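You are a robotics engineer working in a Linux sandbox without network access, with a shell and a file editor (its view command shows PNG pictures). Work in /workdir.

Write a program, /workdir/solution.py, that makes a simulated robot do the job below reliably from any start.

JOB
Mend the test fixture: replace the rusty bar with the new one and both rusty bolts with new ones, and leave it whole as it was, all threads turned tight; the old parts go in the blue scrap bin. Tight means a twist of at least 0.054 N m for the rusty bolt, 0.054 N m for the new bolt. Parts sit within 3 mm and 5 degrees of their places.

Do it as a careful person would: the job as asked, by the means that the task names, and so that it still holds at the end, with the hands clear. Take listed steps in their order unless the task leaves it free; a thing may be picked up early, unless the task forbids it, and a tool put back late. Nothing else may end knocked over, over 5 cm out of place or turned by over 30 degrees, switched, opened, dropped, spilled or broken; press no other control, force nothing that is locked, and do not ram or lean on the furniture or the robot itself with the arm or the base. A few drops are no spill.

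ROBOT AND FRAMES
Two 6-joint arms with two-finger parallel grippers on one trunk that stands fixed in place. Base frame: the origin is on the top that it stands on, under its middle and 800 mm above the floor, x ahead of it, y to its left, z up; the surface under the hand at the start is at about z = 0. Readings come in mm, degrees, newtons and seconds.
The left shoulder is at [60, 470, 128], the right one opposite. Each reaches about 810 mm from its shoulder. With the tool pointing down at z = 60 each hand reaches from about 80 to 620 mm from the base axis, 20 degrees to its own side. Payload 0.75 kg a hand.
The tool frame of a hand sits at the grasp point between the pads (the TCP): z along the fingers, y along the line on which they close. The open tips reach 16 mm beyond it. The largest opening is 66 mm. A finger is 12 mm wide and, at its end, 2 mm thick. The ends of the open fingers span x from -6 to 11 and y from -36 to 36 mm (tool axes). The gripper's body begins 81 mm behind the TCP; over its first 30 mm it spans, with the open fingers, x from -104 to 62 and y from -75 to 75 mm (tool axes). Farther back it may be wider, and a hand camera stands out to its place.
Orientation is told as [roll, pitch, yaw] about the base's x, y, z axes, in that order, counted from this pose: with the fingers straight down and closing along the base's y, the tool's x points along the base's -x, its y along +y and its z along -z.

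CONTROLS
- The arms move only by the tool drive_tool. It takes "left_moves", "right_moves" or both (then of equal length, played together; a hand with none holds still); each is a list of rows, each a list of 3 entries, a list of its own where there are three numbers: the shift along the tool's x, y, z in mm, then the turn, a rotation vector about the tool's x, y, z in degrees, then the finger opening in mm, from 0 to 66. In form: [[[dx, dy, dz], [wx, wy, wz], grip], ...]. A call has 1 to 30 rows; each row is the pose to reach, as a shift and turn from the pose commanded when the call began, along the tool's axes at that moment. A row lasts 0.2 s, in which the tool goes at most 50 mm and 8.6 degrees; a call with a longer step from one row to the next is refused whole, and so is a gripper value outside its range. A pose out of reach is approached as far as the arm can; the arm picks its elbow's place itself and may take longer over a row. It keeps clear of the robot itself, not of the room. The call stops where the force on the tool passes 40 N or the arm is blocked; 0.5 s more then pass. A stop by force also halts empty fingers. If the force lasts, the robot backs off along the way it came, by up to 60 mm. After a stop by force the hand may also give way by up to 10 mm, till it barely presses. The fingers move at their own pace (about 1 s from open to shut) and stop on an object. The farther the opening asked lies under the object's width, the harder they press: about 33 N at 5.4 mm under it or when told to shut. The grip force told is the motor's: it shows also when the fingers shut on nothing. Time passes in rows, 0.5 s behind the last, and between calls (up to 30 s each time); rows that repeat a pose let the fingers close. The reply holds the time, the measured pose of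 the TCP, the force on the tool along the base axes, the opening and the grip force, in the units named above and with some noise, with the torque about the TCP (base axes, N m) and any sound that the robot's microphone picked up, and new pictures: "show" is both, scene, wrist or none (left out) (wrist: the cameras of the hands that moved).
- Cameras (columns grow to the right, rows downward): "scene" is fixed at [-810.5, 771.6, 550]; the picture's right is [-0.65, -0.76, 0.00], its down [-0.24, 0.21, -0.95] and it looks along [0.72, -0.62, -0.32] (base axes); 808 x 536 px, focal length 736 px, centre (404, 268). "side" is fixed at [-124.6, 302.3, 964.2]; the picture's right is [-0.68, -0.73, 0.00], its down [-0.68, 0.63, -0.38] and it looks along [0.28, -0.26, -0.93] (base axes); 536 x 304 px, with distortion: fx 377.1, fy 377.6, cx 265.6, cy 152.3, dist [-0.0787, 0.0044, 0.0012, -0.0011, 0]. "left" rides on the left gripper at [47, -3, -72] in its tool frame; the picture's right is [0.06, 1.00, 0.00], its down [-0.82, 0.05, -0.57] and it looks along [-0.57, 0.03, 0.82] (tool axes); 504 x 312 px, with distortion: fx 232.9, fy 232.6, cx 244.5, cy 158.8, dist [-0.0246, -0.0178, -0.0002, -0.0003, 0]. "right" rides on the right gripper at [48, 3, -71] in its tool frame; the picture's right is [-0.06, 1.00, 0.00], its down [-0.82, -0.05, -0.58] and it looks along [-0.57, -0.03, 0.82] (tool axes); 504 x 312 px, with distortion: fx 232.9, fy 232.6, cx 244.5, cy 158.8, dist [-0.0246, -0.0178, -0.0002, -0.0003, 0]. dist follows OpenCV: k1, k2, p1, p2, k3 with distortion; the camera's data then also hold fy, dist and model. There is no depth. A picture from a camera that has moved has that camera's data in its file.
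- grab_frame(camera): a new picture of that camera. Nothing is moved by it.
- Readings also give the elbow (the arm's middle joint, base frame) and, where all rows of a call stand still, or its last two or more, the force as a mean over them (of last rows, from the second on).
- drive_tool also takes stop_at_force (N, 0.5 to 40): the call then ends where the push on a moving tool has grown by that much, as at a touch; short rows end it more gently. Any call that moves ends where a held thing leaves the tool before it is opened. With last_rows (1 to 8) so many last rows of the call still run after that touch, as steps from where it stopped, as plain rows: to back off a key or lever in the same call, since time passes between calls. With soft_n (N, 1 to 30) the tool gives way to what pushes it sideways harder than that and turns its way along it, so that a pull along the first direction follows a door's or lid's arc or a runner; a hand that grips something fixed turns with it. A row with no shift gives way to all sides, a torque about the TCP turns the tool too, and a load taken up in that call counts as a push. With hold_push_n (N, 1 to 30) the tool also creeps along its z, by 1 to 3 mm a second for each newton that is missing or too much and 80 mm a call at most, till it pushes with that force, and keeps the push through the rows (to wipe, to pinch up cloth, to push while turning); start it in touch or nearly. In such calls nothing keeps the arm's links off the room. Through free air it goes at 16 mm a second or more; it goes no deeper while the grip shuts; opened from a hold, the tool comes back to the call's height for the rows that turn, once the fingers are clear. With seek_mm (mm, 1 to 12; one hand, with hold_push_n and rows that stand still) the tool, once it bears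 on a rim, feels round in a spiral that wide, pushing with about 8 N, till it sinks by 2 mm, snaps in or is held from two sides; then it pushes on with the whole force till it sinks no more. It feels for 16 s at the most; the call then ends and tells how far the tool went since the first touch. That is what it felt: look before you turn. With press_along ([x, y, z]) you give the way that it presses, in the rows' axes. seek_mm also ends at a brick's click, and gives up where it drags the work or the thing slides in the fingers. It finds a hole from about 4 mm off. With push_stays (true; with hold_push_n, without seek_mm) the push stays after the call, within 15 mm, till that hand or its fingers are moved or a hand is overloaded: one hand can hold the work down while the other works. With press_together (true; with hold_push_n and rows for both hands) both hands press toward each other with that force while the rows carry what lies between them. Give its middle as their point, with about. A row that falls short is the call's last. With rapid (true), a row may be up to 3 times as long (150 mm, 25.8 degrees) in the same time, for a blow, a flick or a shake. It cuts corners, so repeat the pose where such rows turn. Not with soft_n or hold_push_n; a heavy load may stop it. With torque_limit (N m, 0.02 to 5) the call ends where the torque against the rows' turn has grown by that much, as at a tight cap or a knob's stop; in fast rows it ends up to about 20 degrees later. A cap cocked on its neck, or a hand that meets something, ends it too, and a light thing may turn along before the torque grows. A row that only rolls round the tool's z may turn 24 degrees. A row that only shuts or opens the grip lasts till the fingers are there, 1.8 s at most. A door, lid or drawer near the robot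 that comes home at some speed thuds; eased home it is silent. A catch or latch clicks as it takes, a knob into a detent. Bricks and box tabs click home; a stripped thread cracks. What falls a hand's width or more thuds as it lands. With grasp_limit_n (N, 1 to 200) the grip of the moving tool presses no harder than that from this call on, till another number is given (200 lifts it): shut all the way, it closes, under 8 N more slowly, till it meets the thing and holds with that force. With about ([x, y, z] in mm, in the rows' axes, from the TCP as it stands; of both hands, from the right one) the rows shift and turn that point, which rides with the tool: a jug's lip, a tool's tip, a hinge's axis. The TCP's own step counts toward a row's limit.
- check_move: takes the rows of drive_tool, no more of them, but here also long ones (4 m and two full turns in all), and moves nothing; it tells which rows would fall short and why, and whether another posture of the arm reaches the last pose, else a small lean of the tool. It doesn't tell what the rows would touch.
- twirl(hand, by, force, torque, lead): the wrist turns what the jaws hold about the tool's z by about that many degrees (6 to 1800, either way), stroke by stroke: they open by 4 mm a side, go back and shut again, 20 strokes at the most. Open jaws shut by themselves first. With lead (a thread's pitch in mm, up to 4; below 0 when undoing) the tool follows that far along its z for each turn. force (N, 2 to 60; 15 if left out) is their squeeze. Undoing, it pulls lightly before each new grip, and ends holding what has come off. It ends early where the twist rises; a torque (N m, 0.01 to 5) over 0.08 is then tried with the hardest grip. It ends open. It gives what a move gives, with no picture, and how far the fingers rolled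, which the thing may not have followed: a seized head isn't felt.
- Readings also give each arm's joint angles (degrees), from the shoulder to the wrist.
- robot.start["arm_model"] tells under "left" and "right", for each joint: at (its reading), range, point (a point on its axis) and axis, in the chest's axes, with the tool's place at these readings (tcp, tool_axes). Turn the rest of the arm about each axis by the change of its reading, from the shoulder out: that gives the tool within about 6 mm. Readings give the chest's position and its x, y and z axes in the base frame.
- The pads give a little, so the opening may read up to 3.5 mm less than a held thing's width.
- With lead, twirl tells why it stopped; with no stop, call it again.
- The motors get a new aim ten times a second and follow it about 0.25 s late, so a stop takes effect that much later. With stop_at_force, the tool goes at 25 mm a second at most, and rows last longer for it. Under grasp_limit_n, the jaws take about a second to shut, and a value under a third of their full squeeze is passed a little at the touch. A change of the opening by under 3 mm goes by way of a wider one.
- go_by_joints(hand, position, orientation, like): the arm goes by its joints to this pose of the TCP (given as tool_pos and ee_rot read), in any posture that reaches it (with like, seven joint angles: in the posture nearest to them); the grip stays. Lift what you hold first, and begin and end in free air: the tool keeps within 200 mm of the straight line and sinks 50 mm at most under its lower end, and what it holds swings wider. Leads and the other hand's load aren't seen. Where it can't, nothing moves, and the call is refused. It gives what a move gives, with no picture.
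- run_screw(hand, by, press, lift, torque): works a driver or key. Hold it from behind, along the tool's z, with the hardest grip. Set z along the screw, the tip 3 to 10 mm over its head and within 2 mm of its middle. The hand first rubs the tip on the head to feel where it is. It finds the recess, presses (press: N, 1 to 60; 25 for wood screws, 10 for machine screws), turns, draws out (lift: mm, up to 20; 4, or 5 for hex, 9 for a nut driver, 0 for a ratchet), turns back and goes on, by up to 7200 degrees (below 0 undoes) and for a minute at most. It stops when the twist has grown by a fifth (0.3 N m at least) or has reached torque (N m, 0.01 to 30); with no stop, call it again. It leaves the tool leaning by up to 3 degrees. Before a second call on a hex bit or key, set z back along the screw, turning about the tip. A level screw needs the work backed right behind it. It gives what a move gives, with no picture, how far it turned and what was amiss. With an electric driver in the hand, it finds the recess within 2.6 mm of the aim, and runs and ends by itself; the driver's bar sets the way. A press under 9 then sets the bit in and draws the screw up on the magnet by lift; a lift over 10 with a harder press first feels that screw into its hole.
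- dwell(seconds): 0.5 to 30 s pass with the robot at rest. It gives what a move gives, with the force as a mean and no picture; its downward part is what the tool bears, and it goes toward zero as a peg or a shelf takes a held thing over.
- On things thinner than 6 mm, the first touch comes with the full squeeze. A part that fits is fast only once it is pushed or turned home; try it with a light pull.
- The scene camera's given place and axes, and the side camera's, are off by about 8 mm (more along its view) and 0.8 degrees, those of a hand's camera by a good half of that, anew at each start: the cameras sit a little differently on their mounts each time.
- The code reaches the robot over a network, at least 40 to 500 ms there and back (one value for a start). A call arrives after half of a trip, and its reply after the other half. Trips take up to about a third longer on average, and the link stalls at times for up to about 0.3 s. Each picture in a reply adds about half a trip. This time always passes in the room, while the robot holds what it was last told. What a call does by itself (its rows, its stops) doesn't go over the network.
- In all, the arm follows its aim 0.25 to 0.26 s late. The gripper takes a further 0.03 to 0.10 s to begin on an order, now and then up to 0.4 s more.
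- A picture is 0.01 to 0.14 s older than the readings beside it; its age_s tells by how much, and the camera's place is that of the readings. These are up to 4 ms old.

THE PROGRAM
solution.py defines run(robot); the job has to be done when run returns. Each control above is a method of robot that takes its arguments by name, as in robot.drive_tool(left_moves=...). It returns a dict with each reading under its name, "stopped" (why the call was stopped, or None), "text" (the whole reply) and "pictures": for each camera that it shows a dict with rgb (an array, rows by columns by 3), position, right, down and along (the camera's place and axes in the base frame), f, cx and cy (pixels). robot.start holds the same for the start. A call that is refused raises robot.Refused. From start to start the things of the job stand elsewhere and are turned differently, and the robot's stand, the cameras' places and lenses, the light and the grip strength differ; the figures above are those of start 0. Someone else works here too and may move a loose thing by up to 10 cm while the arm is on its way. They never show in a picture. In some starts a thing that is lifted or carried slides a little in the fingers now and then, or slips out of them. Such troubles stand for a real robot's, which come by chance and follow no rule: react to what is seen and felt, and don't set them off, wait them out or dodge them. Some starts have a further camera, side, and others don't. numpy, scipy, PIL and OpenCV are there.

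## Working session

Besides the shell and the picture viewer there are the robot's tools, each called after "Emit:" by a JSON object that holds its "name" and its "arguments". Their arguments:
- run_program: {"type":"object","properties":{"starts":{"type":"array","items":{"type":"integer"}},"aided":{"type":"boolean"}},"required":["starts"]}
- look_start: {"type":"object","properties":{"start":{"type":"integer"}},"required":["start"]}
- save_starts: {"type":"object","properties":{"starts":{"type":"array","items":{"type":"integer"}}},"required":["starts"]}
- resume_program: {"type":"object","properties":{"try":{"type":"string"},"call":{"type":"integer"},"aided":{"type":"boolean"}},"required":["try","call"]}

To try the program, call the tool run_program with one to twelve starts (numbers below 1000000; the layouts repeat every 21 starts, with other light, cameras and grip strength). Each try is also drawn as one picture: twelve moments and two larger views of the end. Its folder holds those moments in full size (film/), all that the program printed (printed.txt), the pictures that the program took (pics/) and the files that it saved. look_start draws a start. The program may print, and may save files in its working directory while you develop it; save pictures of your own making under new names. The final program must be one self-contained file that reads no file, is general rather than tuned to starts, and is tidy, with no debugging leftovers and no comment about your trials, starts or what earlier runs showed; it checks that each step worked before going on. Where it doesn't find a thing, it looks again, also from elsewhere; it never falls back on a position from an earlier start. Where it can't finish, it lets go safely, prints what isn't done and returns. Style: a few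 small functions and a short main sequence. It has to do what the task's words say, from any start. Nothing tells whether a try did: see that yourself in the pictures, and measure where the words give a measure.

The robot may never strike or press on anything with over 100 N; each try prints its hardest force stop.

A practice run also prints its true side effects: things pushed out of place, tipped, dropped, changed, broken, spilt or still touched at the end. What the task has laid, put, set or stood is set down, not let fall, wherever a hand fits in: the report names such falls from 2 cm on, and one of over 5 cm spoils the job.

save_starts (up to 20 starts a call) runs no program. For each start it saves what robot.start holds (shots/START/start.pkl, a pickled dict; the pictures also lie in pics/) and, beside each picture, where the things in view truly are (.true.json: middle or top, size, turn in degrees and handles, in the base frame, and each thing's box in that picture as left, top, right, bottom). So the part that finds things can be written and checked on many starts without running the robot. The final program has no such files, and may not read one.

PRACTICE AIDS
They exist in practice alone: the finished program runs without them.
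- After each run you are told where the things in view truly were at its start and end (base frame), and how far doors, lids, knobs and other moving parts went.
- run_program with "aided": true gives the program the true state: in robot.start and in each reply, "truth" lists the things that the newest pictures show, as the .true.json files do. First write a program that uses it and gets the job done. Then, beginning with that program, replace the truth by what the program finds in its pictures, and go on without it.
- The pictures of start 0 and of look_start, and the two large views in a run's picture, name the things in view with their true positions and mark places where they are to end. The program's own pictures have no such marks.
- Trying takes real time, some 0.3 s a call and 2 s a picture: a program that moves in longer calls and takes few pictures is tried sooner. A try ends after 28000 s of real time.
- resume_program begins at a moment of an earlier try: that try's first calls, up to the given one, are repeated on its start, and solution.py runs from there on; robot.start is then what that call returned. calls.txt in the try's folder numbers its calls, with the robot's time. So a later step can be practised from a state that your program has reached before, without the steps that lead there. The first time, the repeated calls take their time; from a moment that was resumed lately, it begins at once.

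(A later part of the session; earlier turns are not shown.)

```bash
cd /workdir; cat src/a_geom* src/b_models* src/c_view*
```

```text
import copy
import functools
import itertools
import operator
from types import SimpleNamespace

import cv2
import numpy as np
from scipy.spatial import ConvexHull
from scipy.spatial.transform import Rotation

# ---------------------------------------------------------------- poses

UP = np.array([0.0, 0.0, 1.0])
DOWN_POSE = np.diag([-1.0, 1.0, -1.0])
inv, norm, first = np.linalg.inv, np.linalg.norm, operator.itemgetter(0)


def unit(v):
    return v / norm(v, axis=-1, keepdims=True)


def rot(vector):
    """Rotation matrix of a rotation vector in degrees."""
    return cv2.Rodrigues(np.radians(np.array(vector, float)))[0]


def rotvec(R):
    return Rotation.from_matrix(R[:3, :3]).as_rotvec(degrees=True)


def pose(p=(0, 0, 0), R=np.eye(3)):
    T = np.eye(4)
    T[:3, :3], T[:3, 3] = R, p
    return T


def flat(x, y, z, yaw):
    return pose((x, y, z), rot((0, 0, yaw)))


def rolled(angle):
    return pose(R=rot((0, angle, 0)))


def raised(T, height):
    return pose((0, 0, height)) @ T


def facing(yaw, pitch=0):
    """The tool's orientation with its camera looking toward yaw, the fingers leaning that way by pitch."""
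    return rot((0, 0, yaw)) @ rot((0, -pitch, 0)) @ DOWN_POSE


def nudge(T, v):
    """T shifted by v[:3] and turned in place by v[3:], both in its parent's axes."""
    return pose(T[:3, 3] + v[:3], rot(v[3:6]) @ T[:3, :3])


def grid(x=(0,), y=(0,), z=(0,), pitch=(0,), yaw=(0,)):
    """Nudges by all these shifts and turns."""
    return np.array(list(itertools.product(x, y, z, (0,), pitch, yaw)), float)


def steps(reach, step):
    return np.linspace(-reach, reach, 2 * round(reach / step) + 1)


def around(reach, yaw=(0,), z=(0,)):
    return grid(steps(reach, 1.5), steps(reach, 1.5), z, yaw=yaw)


def gap(A, B):
    """The nudge that takes B to A."""
    return np.r_[A[:3, 3] - B[:3, 3], rotvec(A[:3, :3] @ B[:3, :3].T)]


def apply(T, X):
    return np.asarray(X, float) @ T[:3, :3].T + T[:3, 3]


def heading(v):
    return np.degrees(np.arctan2(v[1], v[0]))


def ramp(x, low, high):
    return np.clip((x - low) / (high - low), 0, 1)


def wrap(angle, period=360):
    return (angle + period / 2) % period - period / 2


def angle_between(a, b):
    return np.degrees(np.arccos(np.clip(unit(a) @ unit(b), -1, 1)))


# ---------------------------------------------------------------- shapes

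class Solid:
    """A convex piece of a thing; its kind tells how its outline looks."""

    def __init__(self, points, kind):
        self.points, self.kind = np.asarray(points, float), kind
        hull = ConvexHull(self.points)
        self.faces, self.middle = hull.equations, self.points.mean(0)
        self.planes = np.unique(hull.equations.round(6), axis=0)
        face, corner = np.nonzero(hull.neighbors > np.arange(len(self.faces))[:, None])
        self.sides = np.c_[face, hull.neighbors[face, corner]]
        self.ends = self.points[np.c_[hull.simplices[face, (corner + 1) % 3],
                                      hull.simplices[face, (corner + 2) % 3]]]

    def moved(self, T):
        other = copy.copy(self)
        other.points, other.middle, other.ends = (apply(T, X) for X in (self.points, self.middle, self.ends))
        other.faces, other.planes = self.faces @ inv(T), self.planes @ inv(T)
        return other

    def hit(self, eye, rays):
        """How far along each ray the piece is met; inf where it is missed."""
        slope = rays @ self.planes[:, :3].T
        t = -(self.planes[:, :3] @ eye + self.planes[:, 3]) / np.where(slope == 0, 1e-12, slope)
        near, far = np.where(slope < 0, t, 0).max(1), np.where(slope >= 0, t, np.inf).min(1)
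        return np.where(near < far, near, np.inf)

    def rim(self, eye, step):
        """Points on the outline seen from eye, each with its way along and its way out."""
        front = self.faces[:, :3] @ eye + self.faces[:, 3] > 0
        a, b = self.ends[front[self.sides[:, 0]] != front[self.sides[:, 1]]].transpose(1, 0, 2)
        count = np.maximum(1, np.round(norm(np.cross(b - a, unit(a - eye)), axis=1) / step)).astype(int)
        edge = np.repeat(np.arange(len(a)), count)
        share = (np.arange(len(edge)) - (np.cumsum(count) - count)[edge] + 0.5) / count[edge]
        X, along = a[edge] + (b - a)[edge] * share[:, None], unit(b - a)[edge]
        out = unit(np.cross(along, X - eye))
        return X, along, out * np.sign(((X - self.middle) * out).sum(1))[:, None]

    def depth(self, X):
        """How deep each point lies inside; below zero it is outside."""
        return -(X @ self.planes[:, :3].T + self.planes[:, 3]).max(-1)

    def wire(self):
        """Points along the edges."""
        return np.linspace(self.ends[:, 0], self.ends[:, 1], 7).reshape(-1, 3)


def block(half_x, half_y, z0, z1, kind, x=0, y=0, bevel=0):
    half, middle = np.array([half_x, half_y, (z1 - z0) / 2]), (x, y, (z0 + z1) / 2)
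    corners = [middle + (half - cut) * signs for signs in itertools.product((-1, 1), repeat=3) for cut in bevel * (1 - np.eye(3))]
    return Solid(np.unique(corners, axis=0), kind)


def post(radius, z0, z1, kind, x=0, y=0, sides=16):
    a = np.arange(sides) * 2 * np.pi / sides
    return Solid([(x + radius * c, y + radius * s, z) for c, s in zip(np.cos(a), np.sin(a))
                  for z in (z0, z1)], kind)


def prism(xs, profile, kind):
    return Solid([(x, y, z) for x in xs for y, z in profile], kind)
# ---------------------------------------------------------------- the parts, each in its own frame

HOLES = (-28, 28)
SEAT = flat(0, 0, 63, 0)     # the bar's place on the fixture
BAR_HALF = 13                # from the bar's middle to its foot and to the tops of its bosses
BAR_TOP = 64                 # the height of the seated bar's top between its bosses
PITCH = 1.5                  # of the bolts' thread
HOME, LOOSE = 79.5, 87       # the height of a head's middle with the bolt screwed home, and with it just stuck in
TIP, HEAD = 37.5, 3.5        # from the middle of a bolt's head to its tip and to the head's faces
PAD = np.array([4, 0, 11])   # where the pads bear, in the tool's frame

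FIXTURE = [block(45, 85, 0, 16, "plate"), block(22.5, 52, 16, 50, "dark")]
FIXTURE += [block(17, 3.5, 50, 54, "dark", 0, y) for y in (-47, 47)]
FIXTURE += [post(8, 50, 50.1, "insert", 0, y) for y in HOLES]
FIXTURE += [post(2.3, 22.2, 22.3, "socket", x, y, 8) for x in (-32.2, 32.2) for y in (-70.8, 70.8)]
HEAD_TOP = [post(9.81, HEAD - 0.1, HEAD, "steel", sides=6)]
BIN = [block(51.5, 52, 0, 3, "blue", 0, 3), block(50, 1.5, 0, 76, "blue", 0, 56.3), block(51.7, 6.8, 61, 76, "blue", 0, 61.8)]
BIN += [prism(xs, [(-52, 0), (57.8, 0), (-68.6, 34.3), (-58.7, 76), (57.8, 76)], "blue") for xs in ((-51.7, -46), (46, 51.7))]
BIN += [prism((-50, 50), [(-52, 0), (-47, 0), (-68.6, 34.3), (-66, 34.3)], "blue")]
WORK_AREA = block(100, 350, -1, 0, "bench", 120)
TRUNK = [post(48, 0, 105, "trunk"), Solid([*post(26, 105, 106, "").points, *block(60, 90, 500, 501, "", -90).points], "trunk")]
SURROUNDINGS = TRUNK + [post(78, -50, 190, "shoulder", 60, y) for y in (-470, 470)] + [block(900, 900, -90, -4, "bench")]
SURROUNDINGS += [Solid([(x, y, z) for y in (-130, 500) for x, z in ((228, 0), (393, 265), (450, 0))], "far side")]


def bar_shape(kind):
    return ([block(13, 42, -BAR_HALF, 1, kind, bevel=0.7)] + [post(8, 1, BAR_HALF, kind, 0, y) for y in HOLES]
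            + [post(5.5, BAR_HALF, BAR_HALF + 0.1, "socket", 0, y, 12) for y in HOLES])


def bolt_shape(shank, head):
    return [post(5, -TIP, -HEAD, shank), post(9.81, -HEAD, HEAD, head, sides=6)]


def both_fingers(opening, *parts):
    return [Solid((np.array(part) + (0, opening / 2, 0)) * (1, side, 1), "dark") for part in parts for side in (-1, 1)]


def fingers(opening):
    """The fingers as their own hand's camera sees them: the two ends, then the two roots."""
    return both_fingers(
        opening,
        [(9.2, 0, 17), (9.2, 1, 17.2), (-0.6, 0, 16.2), (-0.6, 2, 16), (16.4, 17.8, -20), (16, 3.5, -20),
         (-17.6, 4.6, -30), (-17, 20, -30)],
        [(17, 3.5, -20), (-17.6, 4.6, -30), (22, 22, -22), (22, 60, -30), (-17, 60, -30), (27, 5, -45),
         (27, 60, -45), (-26, 6, -55), (-26, 60, -55), (20, 5, -62), (20, 60, -62)])


def hand(opening):
    """The room that the whole hand takes up."""
    finger = [(x, y, z) for xs, ys, z in (((-1, 9), (0, 2), 17), ((-27, 26), (0, 36), -62)) for x in xs for y in ys]
    mount = [(x, y, z) for x, z in ((-30, -95), (-104, -100), (-118, -125), (-100, -150), (30, -200)) for y in (-27, 27)]
    return both_fingers(opening, finger) + [block(32, 73, -111, -62, "hand"), block(20, 22, -100, -62, "hand", 42),
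                                            Solid(mount, "hand")]
# ---------------------------------------------------------------- pictures

# How the colour changes from inside a kind of piece to outside it (weights of R, G, B).
LOOKS = {"dark": (0.33, 0.33, 0.33), "socket": (0.33, 0.33, 0.33), "insert": (-0.33, -0.33, -0.33),
         "rust": (-2.0, 2.0, 0.0), "brass": (-0.5, -0.7, 1.2), "blue": (0.4, 0.4, -0.8),
         "steel": (0.0, 0.0, 0.0), "thread": (0.0, 0.0, 0.0)}


def told_camera(picture):
    axes = np.array([picture[k] for k in ("right", "down", "along")]).T
    return pose(picture["position"], Rotation.from_matrix(axes).as_matrix())


class View:
    """A picture with its lens; place(change) gives its camera's pose as its owner is corrected."""

    def __init__(self, picture, owner, place):
        self.rgb, self.owner, self.place = picture["rgb"].astype(np.float32), owner, place
        self.focal = np.array([picture["f"], picture.get("fy", picture["f"])])
        self.centre = np.array([picture["cx"], picture["cy"]])
        self.dist = np.array(picture.get("dist", np.zeros(5)), float)
        self.hide([])

    @property
    def camera(self):
        return self.place(np.zeros(6))

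    def pixels(self, X, camera=None):
        camera = self.camera if camera is None else camera
        local = (X - camera[:3, 3]) @ camera[:3, :3]
        xy = local[..., :2] / np.maximum(local[..., 2:], 1.0)
        r2 = np.minimum((xy ** 2).sum(-1, keepdims=True), 2.0)
        return xy * (1 + r2 * (self.dist[0] + r2 * self.dist[1])) * self.focal + self.centre

    def rays(self, pixels):
        xy = seen = (np.asarray(pixels, float) - self.centre) / self.focal
        for _ in range(6):
            r2 = (xy ** 2).sum(-1, keepdims=True)
            xy = seen / (1 + r2 * (self.dist[0] + r2 * self.dist[1]))
        return np.concatenate([xy, np.ones_like(r2)], -1) @ self.camera[:3, :3].T

    def on_level(self, pixels, z):
        rays, eye = self.rays(pixels), self.camera[:3, 3]
        return eye + rays * (z - eye[2]) / np.minimum(rays[..., 2:], -1e-3)

    def at(self, image, pixels):
        u = np.clip(pixels + 0.5, 0, np.array(self.clear.shape[::-1]) - 1).astype(int)
        return image[u[..., 1], u[..., 0]]

    def mask(self, solids, camera=None, grow=0):
        mask = np.zeros_like(self.clear)
        for solid in solids:
            corners = np.clip(self.pixels(solid.points, camera), -5000, 5000)
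            cv2.fillConvexPoly(mask, cv2.convexHull(np.round(corners).astype(np.int32)), 1)
        return cv2.dilate(mask, np.ones((2 * grow + 1,) * 2, np.uint8))

    def hide(self, solids, camera=None):
        """Marks all of the picture as clear but its border and these pieces."""
        self.clear = np.pad(np.ones(np.subtract(self.rgb.shape[:2], 4), np.uint8), 2)
        self.clear &= 1 - self.mask(solids, camera, 3)

    def tint(self, kind):
        return self.tints.get(kind, self.clear)

    def tints(self):
        """How well each pixel has the colour of each kind of piece, from 0 to 1."""
        r, g, b = np.log((cv2.GaussianBlur(self.rgb, (0, 0), 0.7) + 8) / (self.owner.white + 8)).transpose(2, 0, 1)
        red, yellow, light = r - g, g - b, (r + g + b) / 3
        rust = ramp(red, 0.18, 0.36) * ramp(red - 0.6 * yellow, 0, 0.15)
        brass = ramp(yellow, 0.15, 0.4) * ramp(red - 0.6 * yellow, 0.1, -0.05)
        blue = ramp(-yellow, 0.3, 0.6)
        steel = 1 - np.maximum.reduce([rust, brass, blue])
        return {"rust": rust, "brass": brass, "blue": blue, "steel": steel, "thread": steel * ramp(light, -0.05, -0.3),
                "dark": np.maximum.reduce([ramp(light, -0.9, -1.3) * (1 - blue), rust, brass])}

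    def gain(self):
        """How much a step of colour counts at each pixel: more in the shade."""
        return 110 / (cv2.GaussianBlur(self.rgb, (0, 0), 1.5).mean(-1) + 35)

    def slopes(self):
        """Colour slopes: [row, column, colour, (right, down)]."""
        soft = cv2.GaussianBlur(self.rgb, (0, 0), 0.8)
        return np.stack([cv2.Sobel(soft, -1, 1, 0), cv2.Sobel(soft, -1, 0, 1)], -1) * self.gain[..., None, None] / 8


def evenly(normals):
    """Weights for the points of an outline by which each direction counts about the same."""
    return 1 / (np.exp(6 * (normals @ normals.T - 1)).sum(1) + 0.03 * len(normals))


class Outline:
    """The visible outline of a thing's pieces, as a camera placed in the thing's frame sees it."""

    def __init__(self, solids, view, camera, among=()):
        eye, every = camera[:3, 3], [*solids, *among]
        rims = [solid.rim(eye, 1.25 if solid.kind == "socket" else 2.5) for solid in solids]
        X, along, out = (np.concatenate(part) for part in zip(*rims))
        piece = np.repeat(np.arange(len(solids)), [len(rim[0]) for rim in rims])
        kinds = np.array([solid.kind for solid in every] + ["nothing"])

        def first_hit(offset):
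            hits = np.array([solid.hit(eye, X + offset * out - eye) for solid in every])
            return np.where(np.isfinite(hits.min(0)), hits.argmin(0), -1), hits.min(0)

        inside, (outside, how_far), beyond = first_hit(-0.3)[0], first_hit(0.3), first_hit(1.2)[0]
        keep = (inside == piece) & (kinds[outside] != kinds[piece]) & (how_far > 0.97)
        keep &= (kinds[beyond] == kinds[outside]) & np.isin(kinds[piece], list(LOOKS))
        self.view, self.X, self.piece, self.kinds = view, X[keep], piece[keep], kinds[piece[keep]]
        self.u, along, out = (view.pixels((X + 0.1 * way)[keep], camera) for way in (0, along, out))
        across = unit(along - self.u + 1e-9)[:, ::-1] * (1, -1)
        self.normal = across * np.sign(((out - self.u) * across).sum(1))[:, None]
        self.look = np.array([LOOKS[kind] for kind in self.kinds]).reshape(-1, 1, 3)

    def contrast(self, change):
        """Strength of colour changes [point, place, colour] in the way each point expects them."""
        return np.where(self.look.any(-1), (change * self.look).sum(-1), np.abs(change).max(-1))

    def belongs(self, u):
        """How well the colour just inside the pixels u[point, place] suits each point's piece."""
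        inside, tints = u - 2 * self.normal[:, None], np.zeros(u.shape[:2])
        for kind in set(self.kinds):
            tints[self.kinds == kind] = self.view.at(self.view.tint(kind), inside[self.kinds == kind])
        return 0.3 + 0.7 * tints

    def match(self, u):
        """How well each point fits the picture at several places u[point, place], from 0 to 1."""
        slopes = self.view.at(self.view.slopes, u)
        across, along = (self.contrast((slopes * way[:, None, None]).sum(-1))
                         for way in (self.normal, self.normal[:, ::-1] * (1, -1)))
        return np.tanh(np.maximum(across - abs(along), 0) / 7) * self.belongs(u) * self.view.at(self.view.clear, u)

    def snap(self, span):
        """Finds the picture's edge within span pixels of each point. A socket is found as a whole."""
        start, reach = self.u.copy(), np.full((len(self.u), 1), span)
        offsets = grid(steps(span, 1), steps(span, 1))[:, :2]
        matches = self.match(self.u[:, None] + offsets) * np.exp(-0.15 * (norm(offsets, axis=1) / span) ** 2)
        for piece in set(self.piece[self.kinds == "socket"]):
            start[self.piece == piece] += offsets[matches[self.piece == piece].sum(0).argmax()]
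            reach[self.piece == piece] = 1
        s = np.arange(-span - 1.5, span + 1.75, 0.5)
        path = (start[:, None] + self.normal[:, None] * s[:, None]).astype(np.float32)
        colours = cv2.remap(self.view.rgb, path, None, cv2.INTER_LINEAR) if len(path) else np.zeros((0, len(s), 3))
        strength, s, path = self.contrast(colours[:, 4:] - colours[:, :-4]), s[3:-3], path[:, 3:-3]
        before, peak, after = strength[:, :-2], strength[:, 1:-1], strength[:, 2:]
        merit = peak * (peak >= np.maximum(before, after)) * self.belongs(path) * self.view.at(self.view.gain, path)
        best = np.arange(len(path)), (merit * np.exp(-0.5 * (s / reach) ** 2)).argmax(1)
        between = np.clip((before - after) / np.minimum(before - 2 * peak + after, -1e-6), -1, 1)
        self.edge = start + self.normal * (s + 0.25 * between)[best][:, None]
        self.seen = self.view.at(self.view.clear, self.u) * self.view.at(self.view.clear, self.edge) > 0
        self.weight = self.seen * ramp(merit[best], 4, 20)
        return self

    def misfit(self, camera):
        return ((self.view.pixels(self.X, camera) - self.edge) * self.normal).sum(1) * self.weight
```

```bash
cd /workdir; cat src/d_belief* src/e_arm* src/f_plan*
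```

```text
# ---------------------------------------------------------------- estimation

class Body:
    """A thing with its pose: in the room, or in the frame of the arm or the other thing that carries it."""

    def __init__(self, name, solids, T, carrier):
        self.name, self.solids, self.pose, self.carrier = name, solids, T, carrier
        self.width = 17        # between the fingers, for the grasp last chosen; at first that of a bolt's head
        self.hemmed = False    # whether the fingers have found no room beside it
        self.stopover = None   # while it is held: where it must be set down to be taken anew
        self.landing = None    # while it is held: the pose and the carrier that it gets if it drops straight down

    def correct(self, change):
        self.pose = nudge(self.pose, change)

    @property
    def place(self):
        return self.carrier.place @ self.pose if self.carrier else self.pose

    def pieces(self, frame=np.eye(4)):
        T = inv(frame) @ self.place
        return [solid.moved(T) for solid in self.solids]

    def camera(self, view, shift=np.zeros(6), change=np.zeros(6)):
        """A picture's camera in this thing's frame, were the thing nudged by shift and the arm's joints by change."""
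        if self.carrier is view.owner:
            eye = view.owner.mount
        else:
            eye = inv(self.carrier.place) @ view.camera if self.carrier else view.place(change)
        return inv(nudge(self.pose, shift)) @ eye


class Belief:
    """One Gaussian over the errors of all poses and joint readings, six numbers for each member."""

    def __init__(self):
        self.members, self.cov = [], np.zeros((0, 0))

    def add(self, member, spread):
        member.slot = len(self.cov) + np.arange(6)
        self.members.append(member)
        self.cov = np.pad(self.cov, (0, 6))
        return self.loosen(member, spread)

    def reset(self, member, T, carrier=None, spread=0):
        member.pose, member.carrier = T, carrier
        self.cov[member.slot], self.cov[:, member.slot] = 0, 0
        return self.loosen(member, spread)

    def loosen(self, member, spread):
        self.cov[member.slot, member.slot] += np.square(spread) + 1e-6
        return member

    def fit(self, thing, view, solids, among, shifts):
        """Lays the outline of a thing's pieces on a picture's edges, beginning with the best of these nudges of it.

        Gives the share of the outline that fits, its length in points, and a function that adopts the result."""
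        outline = Outline(solids, view, thing.camera(view, shifts.mean(0)), among)
        places = np.stack([view.pixels(outline.X, thing.camera(view, shift)) for shift in shifts], 1)
        shift = shifts[(outline.match(places).sum(0) * (1 - 0.004 * norm(shifts - shifts.mean(0), axis=1))).argmax()]
        slots = np.r_[thing.slot, view.owner.slot]
        root = np.linalg.cholesky(self.cov[np.ix_(slots, slots)])
        z = np.linalg.solve(root, np.r_[shift, np.zeros(6)])

        def camera(z):
            return thing.camera(view, *np.split(root @ z, 2))

        for span in (5, 3, 2, 2):
            outline = Outline(solids, view, camera(z), among).snap(span)
            trust = min(1.0, 60 / max(1, outline.weight.sum())) / (0.2 * span) ** 2
            for _ in range(3):
                misfit = outline.misfit(camera(z))
                J = np.array([outline.misfit(camera(z + 1e-3 * e)) - misfit for e in np.eye(12)]) / 1e-3
                weighted = J * trust / (1 + (misfit * 4 / span) ** 2)
                information = weighted @ J.T + np.eye(12)
                z = z - np.linalg.solve(information, weighted @ misfit + z)

        def adopt():
            gain = self.cov[:, slots] @ inv(root).T
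            self.cov -= gain @ (np.eye(12) - inv(information)) @ gain.T
            for member in self.members:
                member.correct(gain[member.slot] @ z)

        good = (outline.weight > 0.25) & (abs(outline.misfit(camera(z))) < 0.9 * outline.weight)
        counts = evenly(outline.normal) * outline.seen
        return SimpleNamespace(share=counts @ good / (counts.sum() + 0.2), length=outline.seen.sum(), adopt=adopt,
                               pose=nudge(thing.pose, root[:6] @ z), surprise=norm(z))
# ---------------------------------------------------------------- the arms

class Miss(Exception):
    """A step has not worked out."""


def check(stop):
    if stop:
        raise Miss(stop)


class Lag:
    """Learns how far each joint trails its command: by an offset of the whole command, by a drift of its own,
    by its sag under load, and by its friction."""

    def __init__(self):
        self.value = np.r_[np.zeros(12), 0, 0.8, 0.45, 0, 0.1, 0, np.ones(6)]
        self.cov = np.diag(np.repeat([3.8, 0.6, 0.01, 0.35, 0.25], [3, 3, 6, 6, 6]) ** 2)

    @staticmethod
    def terms(T, J, sense):
        lever, load = np.eye(6), J[2] / 8
        lever[:3, 3:] = np.radians(np.cross(np.eye(3), T[:3, 3] - (150, 0, 150)).T)
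        friction = [0.09, 0.11, 0.35, 0.13, 0.14, 0.15] + abs(load) * [0, 0.58, 0.1, 0, 0, 0]
        return np.c_[np.linalg.solve(J, lever), np.eye(6), np.diag(load), np.diag(sense * friction)]

    def learn(self, T, J, sense, lag, moved, pace):
        self.cov[6:12, 6:12] += np.eye(6) * (0.03 ** 2 + 1e-5 * abs(moved).sum())
        self.cov[18:, 18:] += np.diag(0.03 ** 2 + 2e-4 * abs(moved))
        used = sense != 0
        H, noise = self.terms(T, J, sense)[used], np.hypot(0.12, 0.02 * np.minimum(pace, 6))[used]
        doubt = H @ self.cov @ H.T + np.diag(noise ** 2)
        gain, limit = self.cov @ H.T @ inv(doubt), np.maximum(0.8, 2 * np.sqrt(doubt.diagonal()))
        self.value += gain @ np.clip(lag[used] - H @ self.value, -limit, limit)
        self.value[18:] = np.clip(self.value[18:], 0.5, 2)
        self.cov -= gain @ H @ self.cov

    def restart(self, spread):
        """After a stop the command is where the tool is, to within so many mm."""
        self.value[:12], self.cov[:12], self.cov[:, :12] = 0, 0, 0
        self.cov[:6, :6] = np.diag(np.repeat([spread, spread / 5], 3) ** 2)


class Arm:
    """One arm. It is steered in joint angles, so that each joint's offset and friction can be made up for."""

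    JOINTS = [0, 1, 3, 4, 5, 6]

    def __init__(self, robot, side, belief):
        self.robot, self.side, self.belief = robot, side, belief
        self.sign = 1 if side == "left" else -1
        model, chest = robot.start["arm_model"][side], np.array(robot.start["chest position"])
        self.axes, self.points, self.zero, self.limits = (
            np.array(model[key], float)[self.JOINTS] for key in ("axis", "point", "at", "range"))
        self.points += chest
        self.zero_pose = pose(model["tcp"] + chest, Rotation.from_matrix(np.transpose(model["tool_axes"])).as_matrix())
        self.lag, self.offsets, self.white = Lag(), np.array([0, -0.85, 0.8, 0, 0, 0]), None
        belief.add(self, [1.0, 0.5, 0.5, 2.5, 1.3, 3.0])
        self.read(robot.start)
        self.command, self.grip = self.q.copy(), min(66, self.opening)
        self.mount = inv(self.fk(self.q)[0]) @ told_camera(robot.start["pictures"][side])

    def correct(self, change):
        self.offsets = self.offsets + change

    @property
    def place(self):
        return self.fk(self.q + self.offsets)[0]

    def fk(self, q):
        """The tool's pose at these joint angles, and its Jacobian."""
        T, axes, points = np.eye(4), [], []
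        for axis, point, angle in zip(unit(self.axes), self.points, q - self.zero):
            axes.append(T[:3, :3] @ axis)
            points.append(apply(T, point))
            R = rot(axis * angle)
            T = T @ pose(point - R @ point, R)
        T = T @ self.zero_pose
        return T, np.c_[np.radians(np.cross(axes, T[:3, 3] - np.array(points))), axes].T

    def ik(self, target, q):
        """Joint angles near q that give this pose; None where there are none."""
        for _ in range(40):
            T, J = self.fk(q)
            step = np.linalg.solve(J.T @ J + 1e-4 * np.eye(6), J.T @ gap(target, T))
            q = q + step * min(1, 20 / (abs(step).max() + 1e-9))
            if abs(step).max() < 1e-3:
                return wrap(q)

    def read(self, reply):
        """Takes in a reply's readings; the joint angles are made to agree with the tool's pose, which is read finer."""
        self.reply = reply
        position, angles, joints, self.opening, force, torque = (reply[f"{self.side}_{key}"] for key in (
            "tool_pos", "ee_rot", "joint angles", "opening", "contact_force", "torque"))
        read = pose(position, Rotation.from_euler("xyz", angles, degrees=True).as_matrix() @ DOWN_POSE)
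        q = np.array(joints)[self.JOINTS]
        T, J = self.fk(q)
        weighted = J.T * np.repeat([0.06, 0.25], 3)
        self.q = q + np.linalg.solve(weighted @ J + np.eye(6), weighted @ gap(read, T))
        self.force, self.torque = np.array(force), np.array(torque)

    def drive(self, moves, **options):
        """Plays moves of the tool from the pose last commanded. Gives the reason of a stop, or an empty text."""
        rows = [[T[:3, 3].round(3).tolist(), np.round(turn, 3).tolist(), float(self.grip)] for T, turn in moves]
        self.read(self.robot.drive_tool(**{self.side + "_moves": rows}, **options))
        stop = self.reply["stopped"] or "out of reach" * ("out of reach" in self.reply["text"])
        if stop:
            self.command = self.q.copy()
            self.lag.restart(1 if "torque" in stop else 5)
        return stop

    def send(self, path, **options):
        """Commands these joint angles, one set for each row."""
        for part in (path[k:k + 30] for k in range(0, len(path), 30)):
            moves = [inv(self.fk(self.command)[0]) @ self.fk(q)[0] for q in part]
            stop = self.drive([(T, rotvec(T)) for T in moves], **options)
            if stop:
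                return stop
            self.command = np.array(part[-1])
        return ""

    def reach(self, target):
        """Joint angles for a pose that keep away from the joints' ends and the awkward postures, or None."""
        q = self.ik(target, np.array([60.0, 0, 90, 0, 80, 0]))
        if q is not None and (abs(q - self.limits.mean(1)) < np.ptp(self.limits, axis=1) / 2 - 5).all():
            return q if q[1] > -52 and q[2] > 38 and q[4] > 20 and abs(q[3]) < 110 else None

    def line(self, target, speed):
        """Joint angles, one set for each row, that take the tool straight to a pose."""
        start, goal = self.q + self.offsets, self.reach(target)
        goal = self.ik(target, start) if goal is None else goal
        if goal is None:
            raise Miss(f"the {self.side} arm does not reach that far")
        rates = [self.fk(start + (goal - start) * share)[1] @ (goal - start) for share in (0, 0.5, 1)]
        count = np.ceil(max(max(norm(v[:3]) / (0.2 * speed), norm(v[3:]) / 6.5) for v in rates) + 1e-6)
        path = []
        for share in np.arange(1, count + 1) / count:
            q = start + (goal - start) * share
            point = self.place[:3, 3] * (1 - share) + target[:3, 3] * share
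            straight = self.ik(pose(point, self.fk(q)[0][:3, :3]), q)
            path.append(q if straight is None else straight)
        return np.array(path) - self.offsets

    def follow(self, path, learn=True, **options):
        """Moves through these joint angles, leading each joint by its lag, and ends with no strain in the joints."""
        start, turned, sense, rows = self.q, self.q, np.zeros(6), []
        for q in path:
            moving = abs(q - turned) > 0.04
            sense, turned = np.where(moving, np.sign(q - turned), sense), np.where(moving, q, turned)
            rows.append(np.where(sense, q + Lag.terms(*self.fk(q), sense) @ self.lag.value, self.command))
        at_rest = np.where(sense, q + Lag.terms(*self.fk(q), 0 * sense) @ self.lag.value, self.command)
        stop = self.send(rows + rows[-1:] * 2 + [at_rest], **options)
        moved = self.q - start
        self.belief.loosen(self, np.sqrt(abs(moved)) * 0.035 + [0.02, 0.05, 0.05, 0.13, 0.13, 0.13])
        if learn and not stop:
            self.lag.learn(*self.fk(q), sense, rows[-1] - self.q, moved, abs(moved) / len(path))
        return stop

    def go(self, target, speed=160, learn=True, **options):
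        return self.follow(self.line(target, speed), learn, **options)

    def settle(self, target, within=1.0, speed=60, most=np.inf):
        """Goes to a pose and, with the three large joints, makes up for what its position is off, if that is at most so much."""
        stop = self.go(target, speed)
        for _ in range(3):
            miss = gap(target, self.place)[:3]
            stop = stop or "something is in the way" * int(norm(miss) > most)
            if stop or norm(miss / within) < 1:
                break
            stop = self.follow([self.q + np.r_[np.linalg.solve(self.fk(self.q)[1][:3, :3], 0.8 * miss), 0, 0, 0]])
        return stop

    def touch(self, above):
        """Goes to a pose and from there down, step by step, till the fingers rest on something. Gives how far that was.

        Friction may hold the arm up for a short step, so a longer one has to bear a touch out."""
        check(self.settle(above, 1.5))
        stalled = False
        for _ in range(9):
            sunk = gap(above, self.place)[2]
            check(self.go(raised(above, -sunk - (8 if stalled else 4)), speed=15, learn=False))
            gain = gap(above, self.place)[2] - sunk
            if stalled and gain < 1.8:
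                break
            stalled = gain < 1.2
        return sunk

    def set_grip(self, opening, force=200):
        self.grip = opening
        self.send([self.command], grasp_limit_n=force)
        return self.opening

    def roll(self, angle, **options):
        """Turns the tool about its own axis, once the fingers are where they are told to be."""
        turns = np.linspace(0, angle, int(abs(angle) / 22.5 + 1.999))
        stop = self.drive([(np.eye(4), (0, 0, turn)) for turn in turns], **options)
        if not stop:
            self.command = self.ik(self.fk(self.command)[0] @ flat(0, 0, 0, angle), self.q)
        return stop

    def look(self, hidden=()):
        """Takes a picture, in which the fingers and these pieces in the tool's frame are marked as in the way."""
        q = self.q
        view = View(self.robot.grab_frame(camera=self.side)["pictures"][self.side], self,
                    lambda change: self.fk(q + self.offsets + change)[0] @ self.mount)
        view.hide([*fingers(self.opening), *hidden], self.mount)
        return view

    def calibrate(self, views):
        """Finds where the camera truly sits on the hand, by the open fingers, and how it shows the bench's colour."""
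        colours = np.concatenate([view.rgb[view.mask([WORK_AREA]) & view.clear > 0] for view in views])
        colours = colours[colours[:, 0] > 0.8 * colours[:, 2]]
        self.white = np.median(colours[colours[:, 1] > np.percentile(colours[:, 1], 35)], 0)
        view, parts = copy.copy(views[0]), fingers(66)
        view.rgb, view.clear = np.max([view.rgb for view in views], 0), np.ones_like(view.clear)
        ends = self.belief.add(Body("fingers", parts[:2], np.eye(4), self), [4, 4, 4, 0.5, 0.5, 0.5])
        shifts = grid(steps(16, 1), steps(14, 1), steps(20, 4))
        self.mount = inv(self.belief.fit(ends, view, parts[:2], parts[2:], shifts).pose) @ self.mount
        for view in views:
            view.hide(fingers(66), self.mount)
# ---------------------------------------------------------------- the bench as seen from above

CELL = 1.5
CELLS = np.stack(np.meshgrid(np.arange(-130, 330, CELL), np.arange(-460, 440, CELL)), -1)


def from_above(views, z, evidence, hidden=()):
    """Joins what the pictures tell about each cell at height z; the nearer pictures count more.

    evidence(view, lay) gives that for one picture, where lay(image) lays an image of it out on the cells."""
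    X, total, weights = np.dstack([CELLS, np.full(CELLS.shape[:2], z)]), 0, 0.03
    for view in views:
        pixels = view.pixels(X).astype(np.float32)

        def lay(image):
            return cv2.remap(np.float32(image), pixels, None, cv2.INTER_LINEAR)

        weight = lay(view.clear > view.mask([*TRUNK, *hidden], grow=3)) * (300 / norm(X - view.camera[:3, 3], axis=-1)) ** 5
        total, weights = total + weight * evidence(view, lay), weights + weight
    return np.float32(total / weights)


def stencil(solids, yaw, size=121):
    """The cells that these pieces cover when turned by yaw."""
    covered = np.zeros((size, size), np.uint8)
    for solid in solids:
        corners = (solid.points @ rot((0, 0, yaw)).T)[:, :2] / CELL + size // 2
        cv2.fillConvexPoly(covered, cv2.convexHull(np.round(corners).astype(np.int32)), 1)
    return covered


def peaks(scores, yaws, count, apart):
    """The best places on the bench in a stack of score maps, one map for each yaw."""
    best, found = np.max(scores, 0), []
    for _ in range(count):
        cell = np.unravel_index(best.argmax(), best.shape)
        found.append(flat(*CELLS[cell], 0, yaws[np.argmax([score[cell] for score in scores])]))
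        best[norm(CELLS - CELLS[cell], axis=-1) < apart] = -1
    return found


def by_colour(views, layers, yaws, count, hidden=()):
    """Places where a thing's colours are seen. Each layer is a kind, its height and its pieces."""
    scores = np.zeros((len(yaws), *CELLS.shape[:2]), np.float32)
    for kind, height, solids in layers:
        plan = from_above(views, height, lambda view, lay: 2 * lay(view.tint(kind)) - 1, hidden)
        for score, yaw in zip(scores, yaws):
            inside = stencil(solids, yaw)
            around = cv2.dilate(inside, np.ones((13, 13))) - inside
            score += cv2.filter2D(plan, -1, inside / inside.sum() - around / around.sum())
    return peaks(scores, yaws, count, 40)


def oriented_edges(view, lay):
    """How strong an edge runs through each cell, for twelve ways across it."""
    r, g, b = np.log(lay(view.rgb) + 12).transpose(2, 0, 1)
    image = cv2.GaussianBlur(np.dstack([g, 2.5 * (b - r)]), (0, 0), 0.8)
    dx, dy = cv2.Sobel(image, -1, 1, 0), cv2.Sobel(image, -1, 0, 1)
    strength = np.array([abs(dx * np.cos(a) + dy * np.sin(a)).max(-1) for a in np.radians(np.arange(0, 180, 15, dtype=np.float32))])
    return np.clip((strength - np.roll(strength, 6, 0) * 1.5) / (strength + 0.15), -0.3, 1)


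def by_edges(views, solids, rest, yaws, count, hidden):
    """Places where edges are seen all round the outline that these pieces have from above when posed as rest."""
    edges, scores = from_above(views, rest[2, 3], oriented_edges, hidden), []
    for yaw in yaws:
        covered = cv2.GaussianBlur(np.float32(stencil([solid.moved(rest) for solid in solids], yaw, 61)), (0, 0), 1.2)
        dx, dy = cv2.Sobel(covered, -1, 1, 0), cv2.Sobel(covered, -1, 0, 1)
        rim, way = np.float32(abs(covered - 0.5) < 0.25), np.round(np.degrees(np.arctan2(dy, dx)) / 15) % 12
        rim[rim > 0] = evenly(unit(np.c_[dx[rim > 0], dy[rim > 0]]))
        scores.append(sum(cv2.filter2D(edges[k], -1, rim * (way == k)) for k in range(12)) / rim.sum())
    return [T @ rest for T in peaks(scores, yaws, count, 20)]


def nearest(views, place, count):
    """The nearest of the pictures that have this place in clear view."""
    views = sorted(views, key=lambda view: (-int(view.at(view.clear, view.pixels(place[:3, 3]))), norm(gap(view.camera, place)[:3])))
    return views[:count]


def support(views, solids, among, guess):
    """How well all pictures together show these pieces near a guess of their pose, and where they show them best."""
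    shifts = grid(steps(6, 1.5), steps(6, 1.5), steps(2, 2))[:, :3]
    pieces, total, length = [solid.moved(guess) for solid in solids], 0, 3
    for view in nearest(views, guess, 6):
        outline = Outline(pieces, view, view.camera, among)
        weights = evenly(outline.normal) * (300 / norm(gap(view.camera, guess)[:3])) ** 3
        total += weights @ outline.match(view.pixels(outline.X[:, None] + shifts))
        length += weights @ view.at(view.clear, outline.u)
    return total.max() / length, pose(shifts[total.argmax()] * (1, 1, 0)) @ guess
```

```bash
cd /workdir; cat src/g_bench* src/g_find*
```

```text
# ---------------------------------------------------------------- the bench and what is on it

CARRY_HEIGHT = 160
MOST_STRAIN = 900
LEVEL = np.array([1, 1, 0, 0, 0, 1])
UNKNOWN = pose((0, 0, -1000))


def known(thing):
    return thing.place[2, 3] > UNKNOWN[2, 3] / 2


def looking_at(arm, point, R, distance, aside=0):
    """The tool's pose, turned as R, that shows a point from that far: between open fingers, or beside shut ones."""
    way = (rot((0, -12 if aside else -24, 0)) @ rot((aside, 0, 0)))[:, 2]
    return pose(point - R @ (arm.mount[:3, 3] + distance * way), R)


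def crowding(poses, opening, obstacles):
    """A cost for how near the hand comes to these pieces at these poses."""
    parts, cost = hand(opening), 0
    wire = np.concatenate([part.wire() for part in parts])
    for T, obstacle in itertools.product(poses, obstacles):
        corners = apply(inv(T), obstacle.points)
        depth = max(obstacle.depth(apply(T, wire)).max(), *(part.depth(corners).max() for part in parts))
        cost += max(0, depth + 10) ** 3 / (50 if obstacle.kind == "far side" else 10)
    return cost


def skirt_trunk(arm, goal, bends=3):
    """Goes to a pose, bending the way outward where the hand would come near the trunk."""
    poses = [arm.fk(q + arm.offsets)[0] for q in arm.line(goal, 160)[1:-1]]
    costs = [crowding([T], arm.grip, TRUNK) for T in poses]
    if not bends or sum(costs) < 10:
        return check(arm.go(goal))
    T = poses[np.argmax(costs)]
    for stage in (pose(50 * unit(T[:3, 3] * (1, 1, 0))) @ T, goal):
        skirt_trunk(arm, stage, bends - 1)


class Bench:
    def __init__(self, robot):
        self.belief, self.things, self.views, self.surveys = Belief(), [], [], 0
        self.blanks, self.shunned = [], []   # places where a thing was sought in vain; poses at which a step failed
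        self.arms = self.left, self.right = [Arm(robot, side, self.belief) for side in ("left", "right")]
        self.busy = self.right               # the arm that is over the middle of the bench
        self.finger = 17                     # how far the right fingertips reach beyond the tool's point, as last felt
        self.fixture = self.add("test fixture", FIXTURE, np.eye(4))
        self.bin = self.add("scrap bin", BIN)
        self.old_bar = self.add("rusty bar", bar_shape("rust"), SEAT, self.fixture)
        self.new_bar = self.add("new bar", bar_shape("brass"))
        self.old_bolts = [self.add("rusty bolt", bolt_shape("rust", "rust"), flat(0, y, HOME, 0), self.fixture) for y in HOLES]
        self.new_bolts = [self.add("new bolt", bolt_shape("thread", "steel")) for _ in HOLES]

    def add(self, name, solids, T=UNKNOWN, carrier=None):
        self.things.append(self.belief.add(Body(name, solids, T, carrier), 0))
        return self.things[-1]

    def load(self, carrier):
        return [thing for thing in self.things if thing.carrier is carrier]

    @property
    def missing(self):
        return [thing for thing in self.load(None) if not known(thing)]

    def lose(self, thing, why):
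        """Gives a step up, and with it what is known of a thing's place."""
        self.blanks.append(thing.place)
        self.belief.reset(thing, UNKNOWN)
        raise Miss(why)

    @property
    def bars(self):
        """The bar that is on the fixture, if any."""
        return [thing for thing in self.load(self.fixture) if "bar" in thing.name]

    def strain(self, arm, T, opening, but=None):
        """A cost for having the tool at this pose: for the arm's posture and for what the hand comes near."""
        q, above = arm.reach(T), arm.reach(raised(T, max(0, CARRY_HEIGHT - T[2, 3])))
        if q is None or above is None:
            return np.inf
        obstacles = SURROUNDINGS + [piece for thing in self.things if thing is not but and thing.carrier not in self.arms
                                    for piece in thing.pieces() if piece.kind not in ("socket", "insert")]
        failures = sum(norm(gap(T, place) / (30, 30, 150, 20, 20, 20)) < 1 for other, place in self.shunned if other is arm)
        posture = 0.2 * abs(q[5]) + 0.3 * abs(q[3]) + max(0, 70 - q[2]) + 4 * max(0, 52 - above[2])
        return crowding([T], opening, obstacles) + posture + 100 * failures

    def travel(self, arm, target):
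        """Brings an arm to a pose by way of the carrying height, round the trunk, with the other arm out of its way."""
        if self.busy not in (None, arm):
            self.park(self.busy)
        self.busy, way = arm, gap(target, arm.place)
        far = norm(way[:2]) > 30 or norm(way[3:]) > 40
        lifts = [raised(T, CARRY_HEIGHT - T[2, 3]) for T in (arm.place, target) if far and T[2, 3] < CARRY_HEIGHT - 5]
        for goal in lifts + [target]:
            skirt_trunk(arm, goal)

    def park(self, arm):
        self.travel(arm, pose((160, 320 * arm.sign, 230), facing(0)))
        self.busy = None

    def view(self, arm, point, turns, distance, *poses):
        """Takes a picture of a point with the tool turned in one of these ways, else at one of these poses."""
        arm.grip = 0 if self.load(arm) else 66
        options = [looking_at(arm, point, R, distance, aside) for R in turns for aside in ((0,) if arm.grip else (-27, 27))]
        cost, T = min(((self.strain(arm, T, arm.grip) + 25 * k, T) for k, T in enumerate([*options, *poses])), key=first)
        if cost > MOST_STRAIN:
            raise Miss("there is no room for a look")
        self.travel(arm, T)
        return arm.look()

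    def fit(self, thing, view, shifts, together=(), only=None):
        """Fits a thing, or only some pieces of it, to a picture, together with these things on it.

        All other things just hide parts of it."""
        own = [thing, *together]
        near = [other for other in self.things if other not in own and norm(gap(other.place, thing.place)[:3]) < 220]
        solids, among = ([piece for other in group for piece in other.pieces(thing.place)] for group in (own, near))
        return self.belief.fit(thing, view, only or solids, among, shifts)

    def measure(self, thing, view, spread, shifts, least=0.45, only=None):
        """Corrects a thing's pose from a picture. False if it isn't seen near where it was thought to be."""
        fit = self.fit(self.belief.loosen(thing, spread), view, shifts, only=only)
        if fit.share > least:
            fit.adopt()
        return fit.share > least
# ---------------------------------------------------------------- finding things

STANDING = flat(0, 0, TIP, 0)
LYING = pose((0, 0, 8.5), rot((0, -84, 0)) @ rot((0, 0, 30)))


def upright(place):
    return place[2, 2] > 0.8


def likely_places(thing, views, hidden):
    """Guesses of a loose thing's pose from the plan of the bench."""
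    kind = thing.solids[0].kind
    if "bin" in thing.name:
        return [T @ flat(0, 0, 0, yaw) for middle in (0, 90)
                for T in by_colour(views, [(kind, 60, BIN)], middle + steps(45, 5), 1) for yaw in (0, 180)]
    if "bar" in thing.name:
        return [T @ raised(rolled(roll), z + lift) for z, masks in ((13, hidden), (29, ()), (45, ()), (63, ()))
                for T in by_colour(views, [(kind, z + 5, thing.solids[:1])], steps(90, 10), 2, masks)
                for lift, roll in ((4, 0), (5, -22), (5, 22), *itertools.product((0, 8), (0, 90, -90)))]
    return [T for rest, yaws in ((STANDING, (0, 30)), (LYING, np.arange(0, 360, 15))) for floor, count in ((0, 8), (8, 5))
            for T in by_edges(views, thing.solids, raised(rest, floor), yaws, count, hidden)]


def freedom(thing):
    """How far a loose thing's pose may be from a guess of it."""
    if "bin" in thing.name:
        return 4 * LEVEL
    if "bar" in thing.name:
        return np.array([2, 2, 1.5, 2.5, 2.5, 3])
    return np.array([2, 2, 1, 0.2, 0.2, 8] if upright(thing.place) else [2, 2, 1, 2, 2, 6])


def locate(bench, thing):
    """Finds a loose thing in the pictures of the last survey, among the things whose places are known."""
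    hidden = [piece for other in bench.things if known(other) and other.carrier not in bench.arms for piece in other.pieces()]

    def judged(guess):
        score, place = support(bench.views, thing.solids, hidden, guess)
        blanks = sum(norm(place[:3, 3] - blank[:3, 3]) < 15 and place[:3, 2] @ blank[:3, 2] > 0.8 for blank in bench.blanks)
        tilt = angle_between(place[:3, 2], UP)
        return score - 0.2 * ramp(place[0, 3], 240, 300) - 0.15 * blanks - 0.04 * ramp(tilt, 0, 25), place

    best = max(map(judged, likely_places(thing, bench.views, hidden)), key=first)
    if "bar" in thing.name:
        turns = [(0, 0, 5), (6, 0, 0), (0, 9, 0), (0, 0, 2.5), (6, 0, 0), (0, 5, 0), (3, 0, 0)]
    else:
        turns = [best[1][2, :3] * angle for angle in ((15, 7) if "bolt" in thing.name else (3,))]
    for turn in turns:
        options = [judged(best[1] @ pose(R=rot(np.multiply(turn, way)))) for way in (-1, 1)]
        best = max([best, *options], key=first)
    thing.pose = best[1]
    bench.belief.reset(thing, thing.pose, None, freedom(thing))


def without_bars(view):
    """A picture in which all that has a bar's colour is marked as in the way."""
    view = copy.copy(view)
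    view.clear = view.clear & (cv2.dilate(view.tint("rust") + view.tint("brass"), np.ones((7, 7))) < 0.7)
    return view


def find_fixture(bench, views):
    """Finds the fixture in one arm's pictures, which also tells how far that arm's readings are off."""
    fixture, fits = bench.fixture, []
    layers = [("dark", 50, FIXTURE[1:2])] + [(bar.solids[0].kind, 70, bar.solids[:1]) for bar in bench.bars]
    guesses = [by_colour([view], layers, np.arange(-90, 90, 6), 2) + [fixture.pose] for view in views[-2:]]
    views = views if bench.bars else [without_bars(view) for view in views]
    for view, places in zip(views[-2:], guesses):
        for T in places:
            shift = np.r_[gap(T, fixture.pose)[:5] * (1, 1, 0, 0, 0), wrap(heading(T[:3, 0]) - heading(fixture.pose[:3, 0]), 180)]
            fits.append((bench.fit(fixture, view, shift + around(12, steps(6, 3)), bench.bars), view))
    fit, best_view = max(fits, key=lambda pair: pair[0].share * min(pair[0].length, 150) * (pair[0].pose[0, 3] < 240))
    if fit.share < 0.5:
        raise Miss("the fixture is not to be seen")
    fit.adopt()
    for view in views[::-1]:
        fit = bench.fit(fixture, view, around(3), bench.bars)
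        if view is not best_view and fit.share > 0.5:
            fit.adopt()


def survey(bench):
    """Looks the bench over with each hand, from other places each time, and finds the fixture and all that is missing."""
    x, z = ((130, 230), (170, 210), (115, 260))[bench.surveys % 3]
    bench.surveys += 1
    bench.belief.loosen(bench.fixture, [100, 100, 0, 0, 0, 30])
    bench.views = []
    for arm in bench.arms:
        held = [piece for thing in bench.load(arm) for piece in thing.pieces(arm.place)]
        arm.grip = 0 if held else 66
        for y in (350, 280, 210, 140, 70):
            bench.travel(arm, pose((x, y * arm.sign, z), facing(-90 * arm.sign)))
            bench.views.append(arm.look(held))
        if arm.white is None:
            arm.calibrate(bench.views[-5:])
        if not held:
            find_fixture(bench, bench.views[-5:])
    for thing in bench.missing:
        locate(bench, thing)


def measure_fixture(bench, view, together):
    """Corrects the fixture's pose from a picture that shows enough of it; it may have been pushed since it was seen."""
    for spread, shifts, least in ((0.7, around(3, z=(-3, 0, 3)), 0.5), (8, around(13.5, steps(6, 3)), 0.4)):
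        fit = bench.fit(bench.belief.loosen(bench.fixture, spread * LEVEL), view, shifts, together)
        if fit.length < 14:
            return None
        if fit.share > least and (fit.surprise < 5 or spread > 1):
            return fit.adopt()
    raise Miss("the fixture is not where it was")


def inspect(bench, arm, together):
    """Looks along the fixture and measures it. Gives the picture."""
    turns = [facing(-90 * arm.sign, pitch) for pitch in (0, 20, 35)]
    view = bench.view(arm, apply(bench.fixture.place, (0, 0, 50)), turns, 215)
    measure_fixture(bench, view, together)
    return view
```

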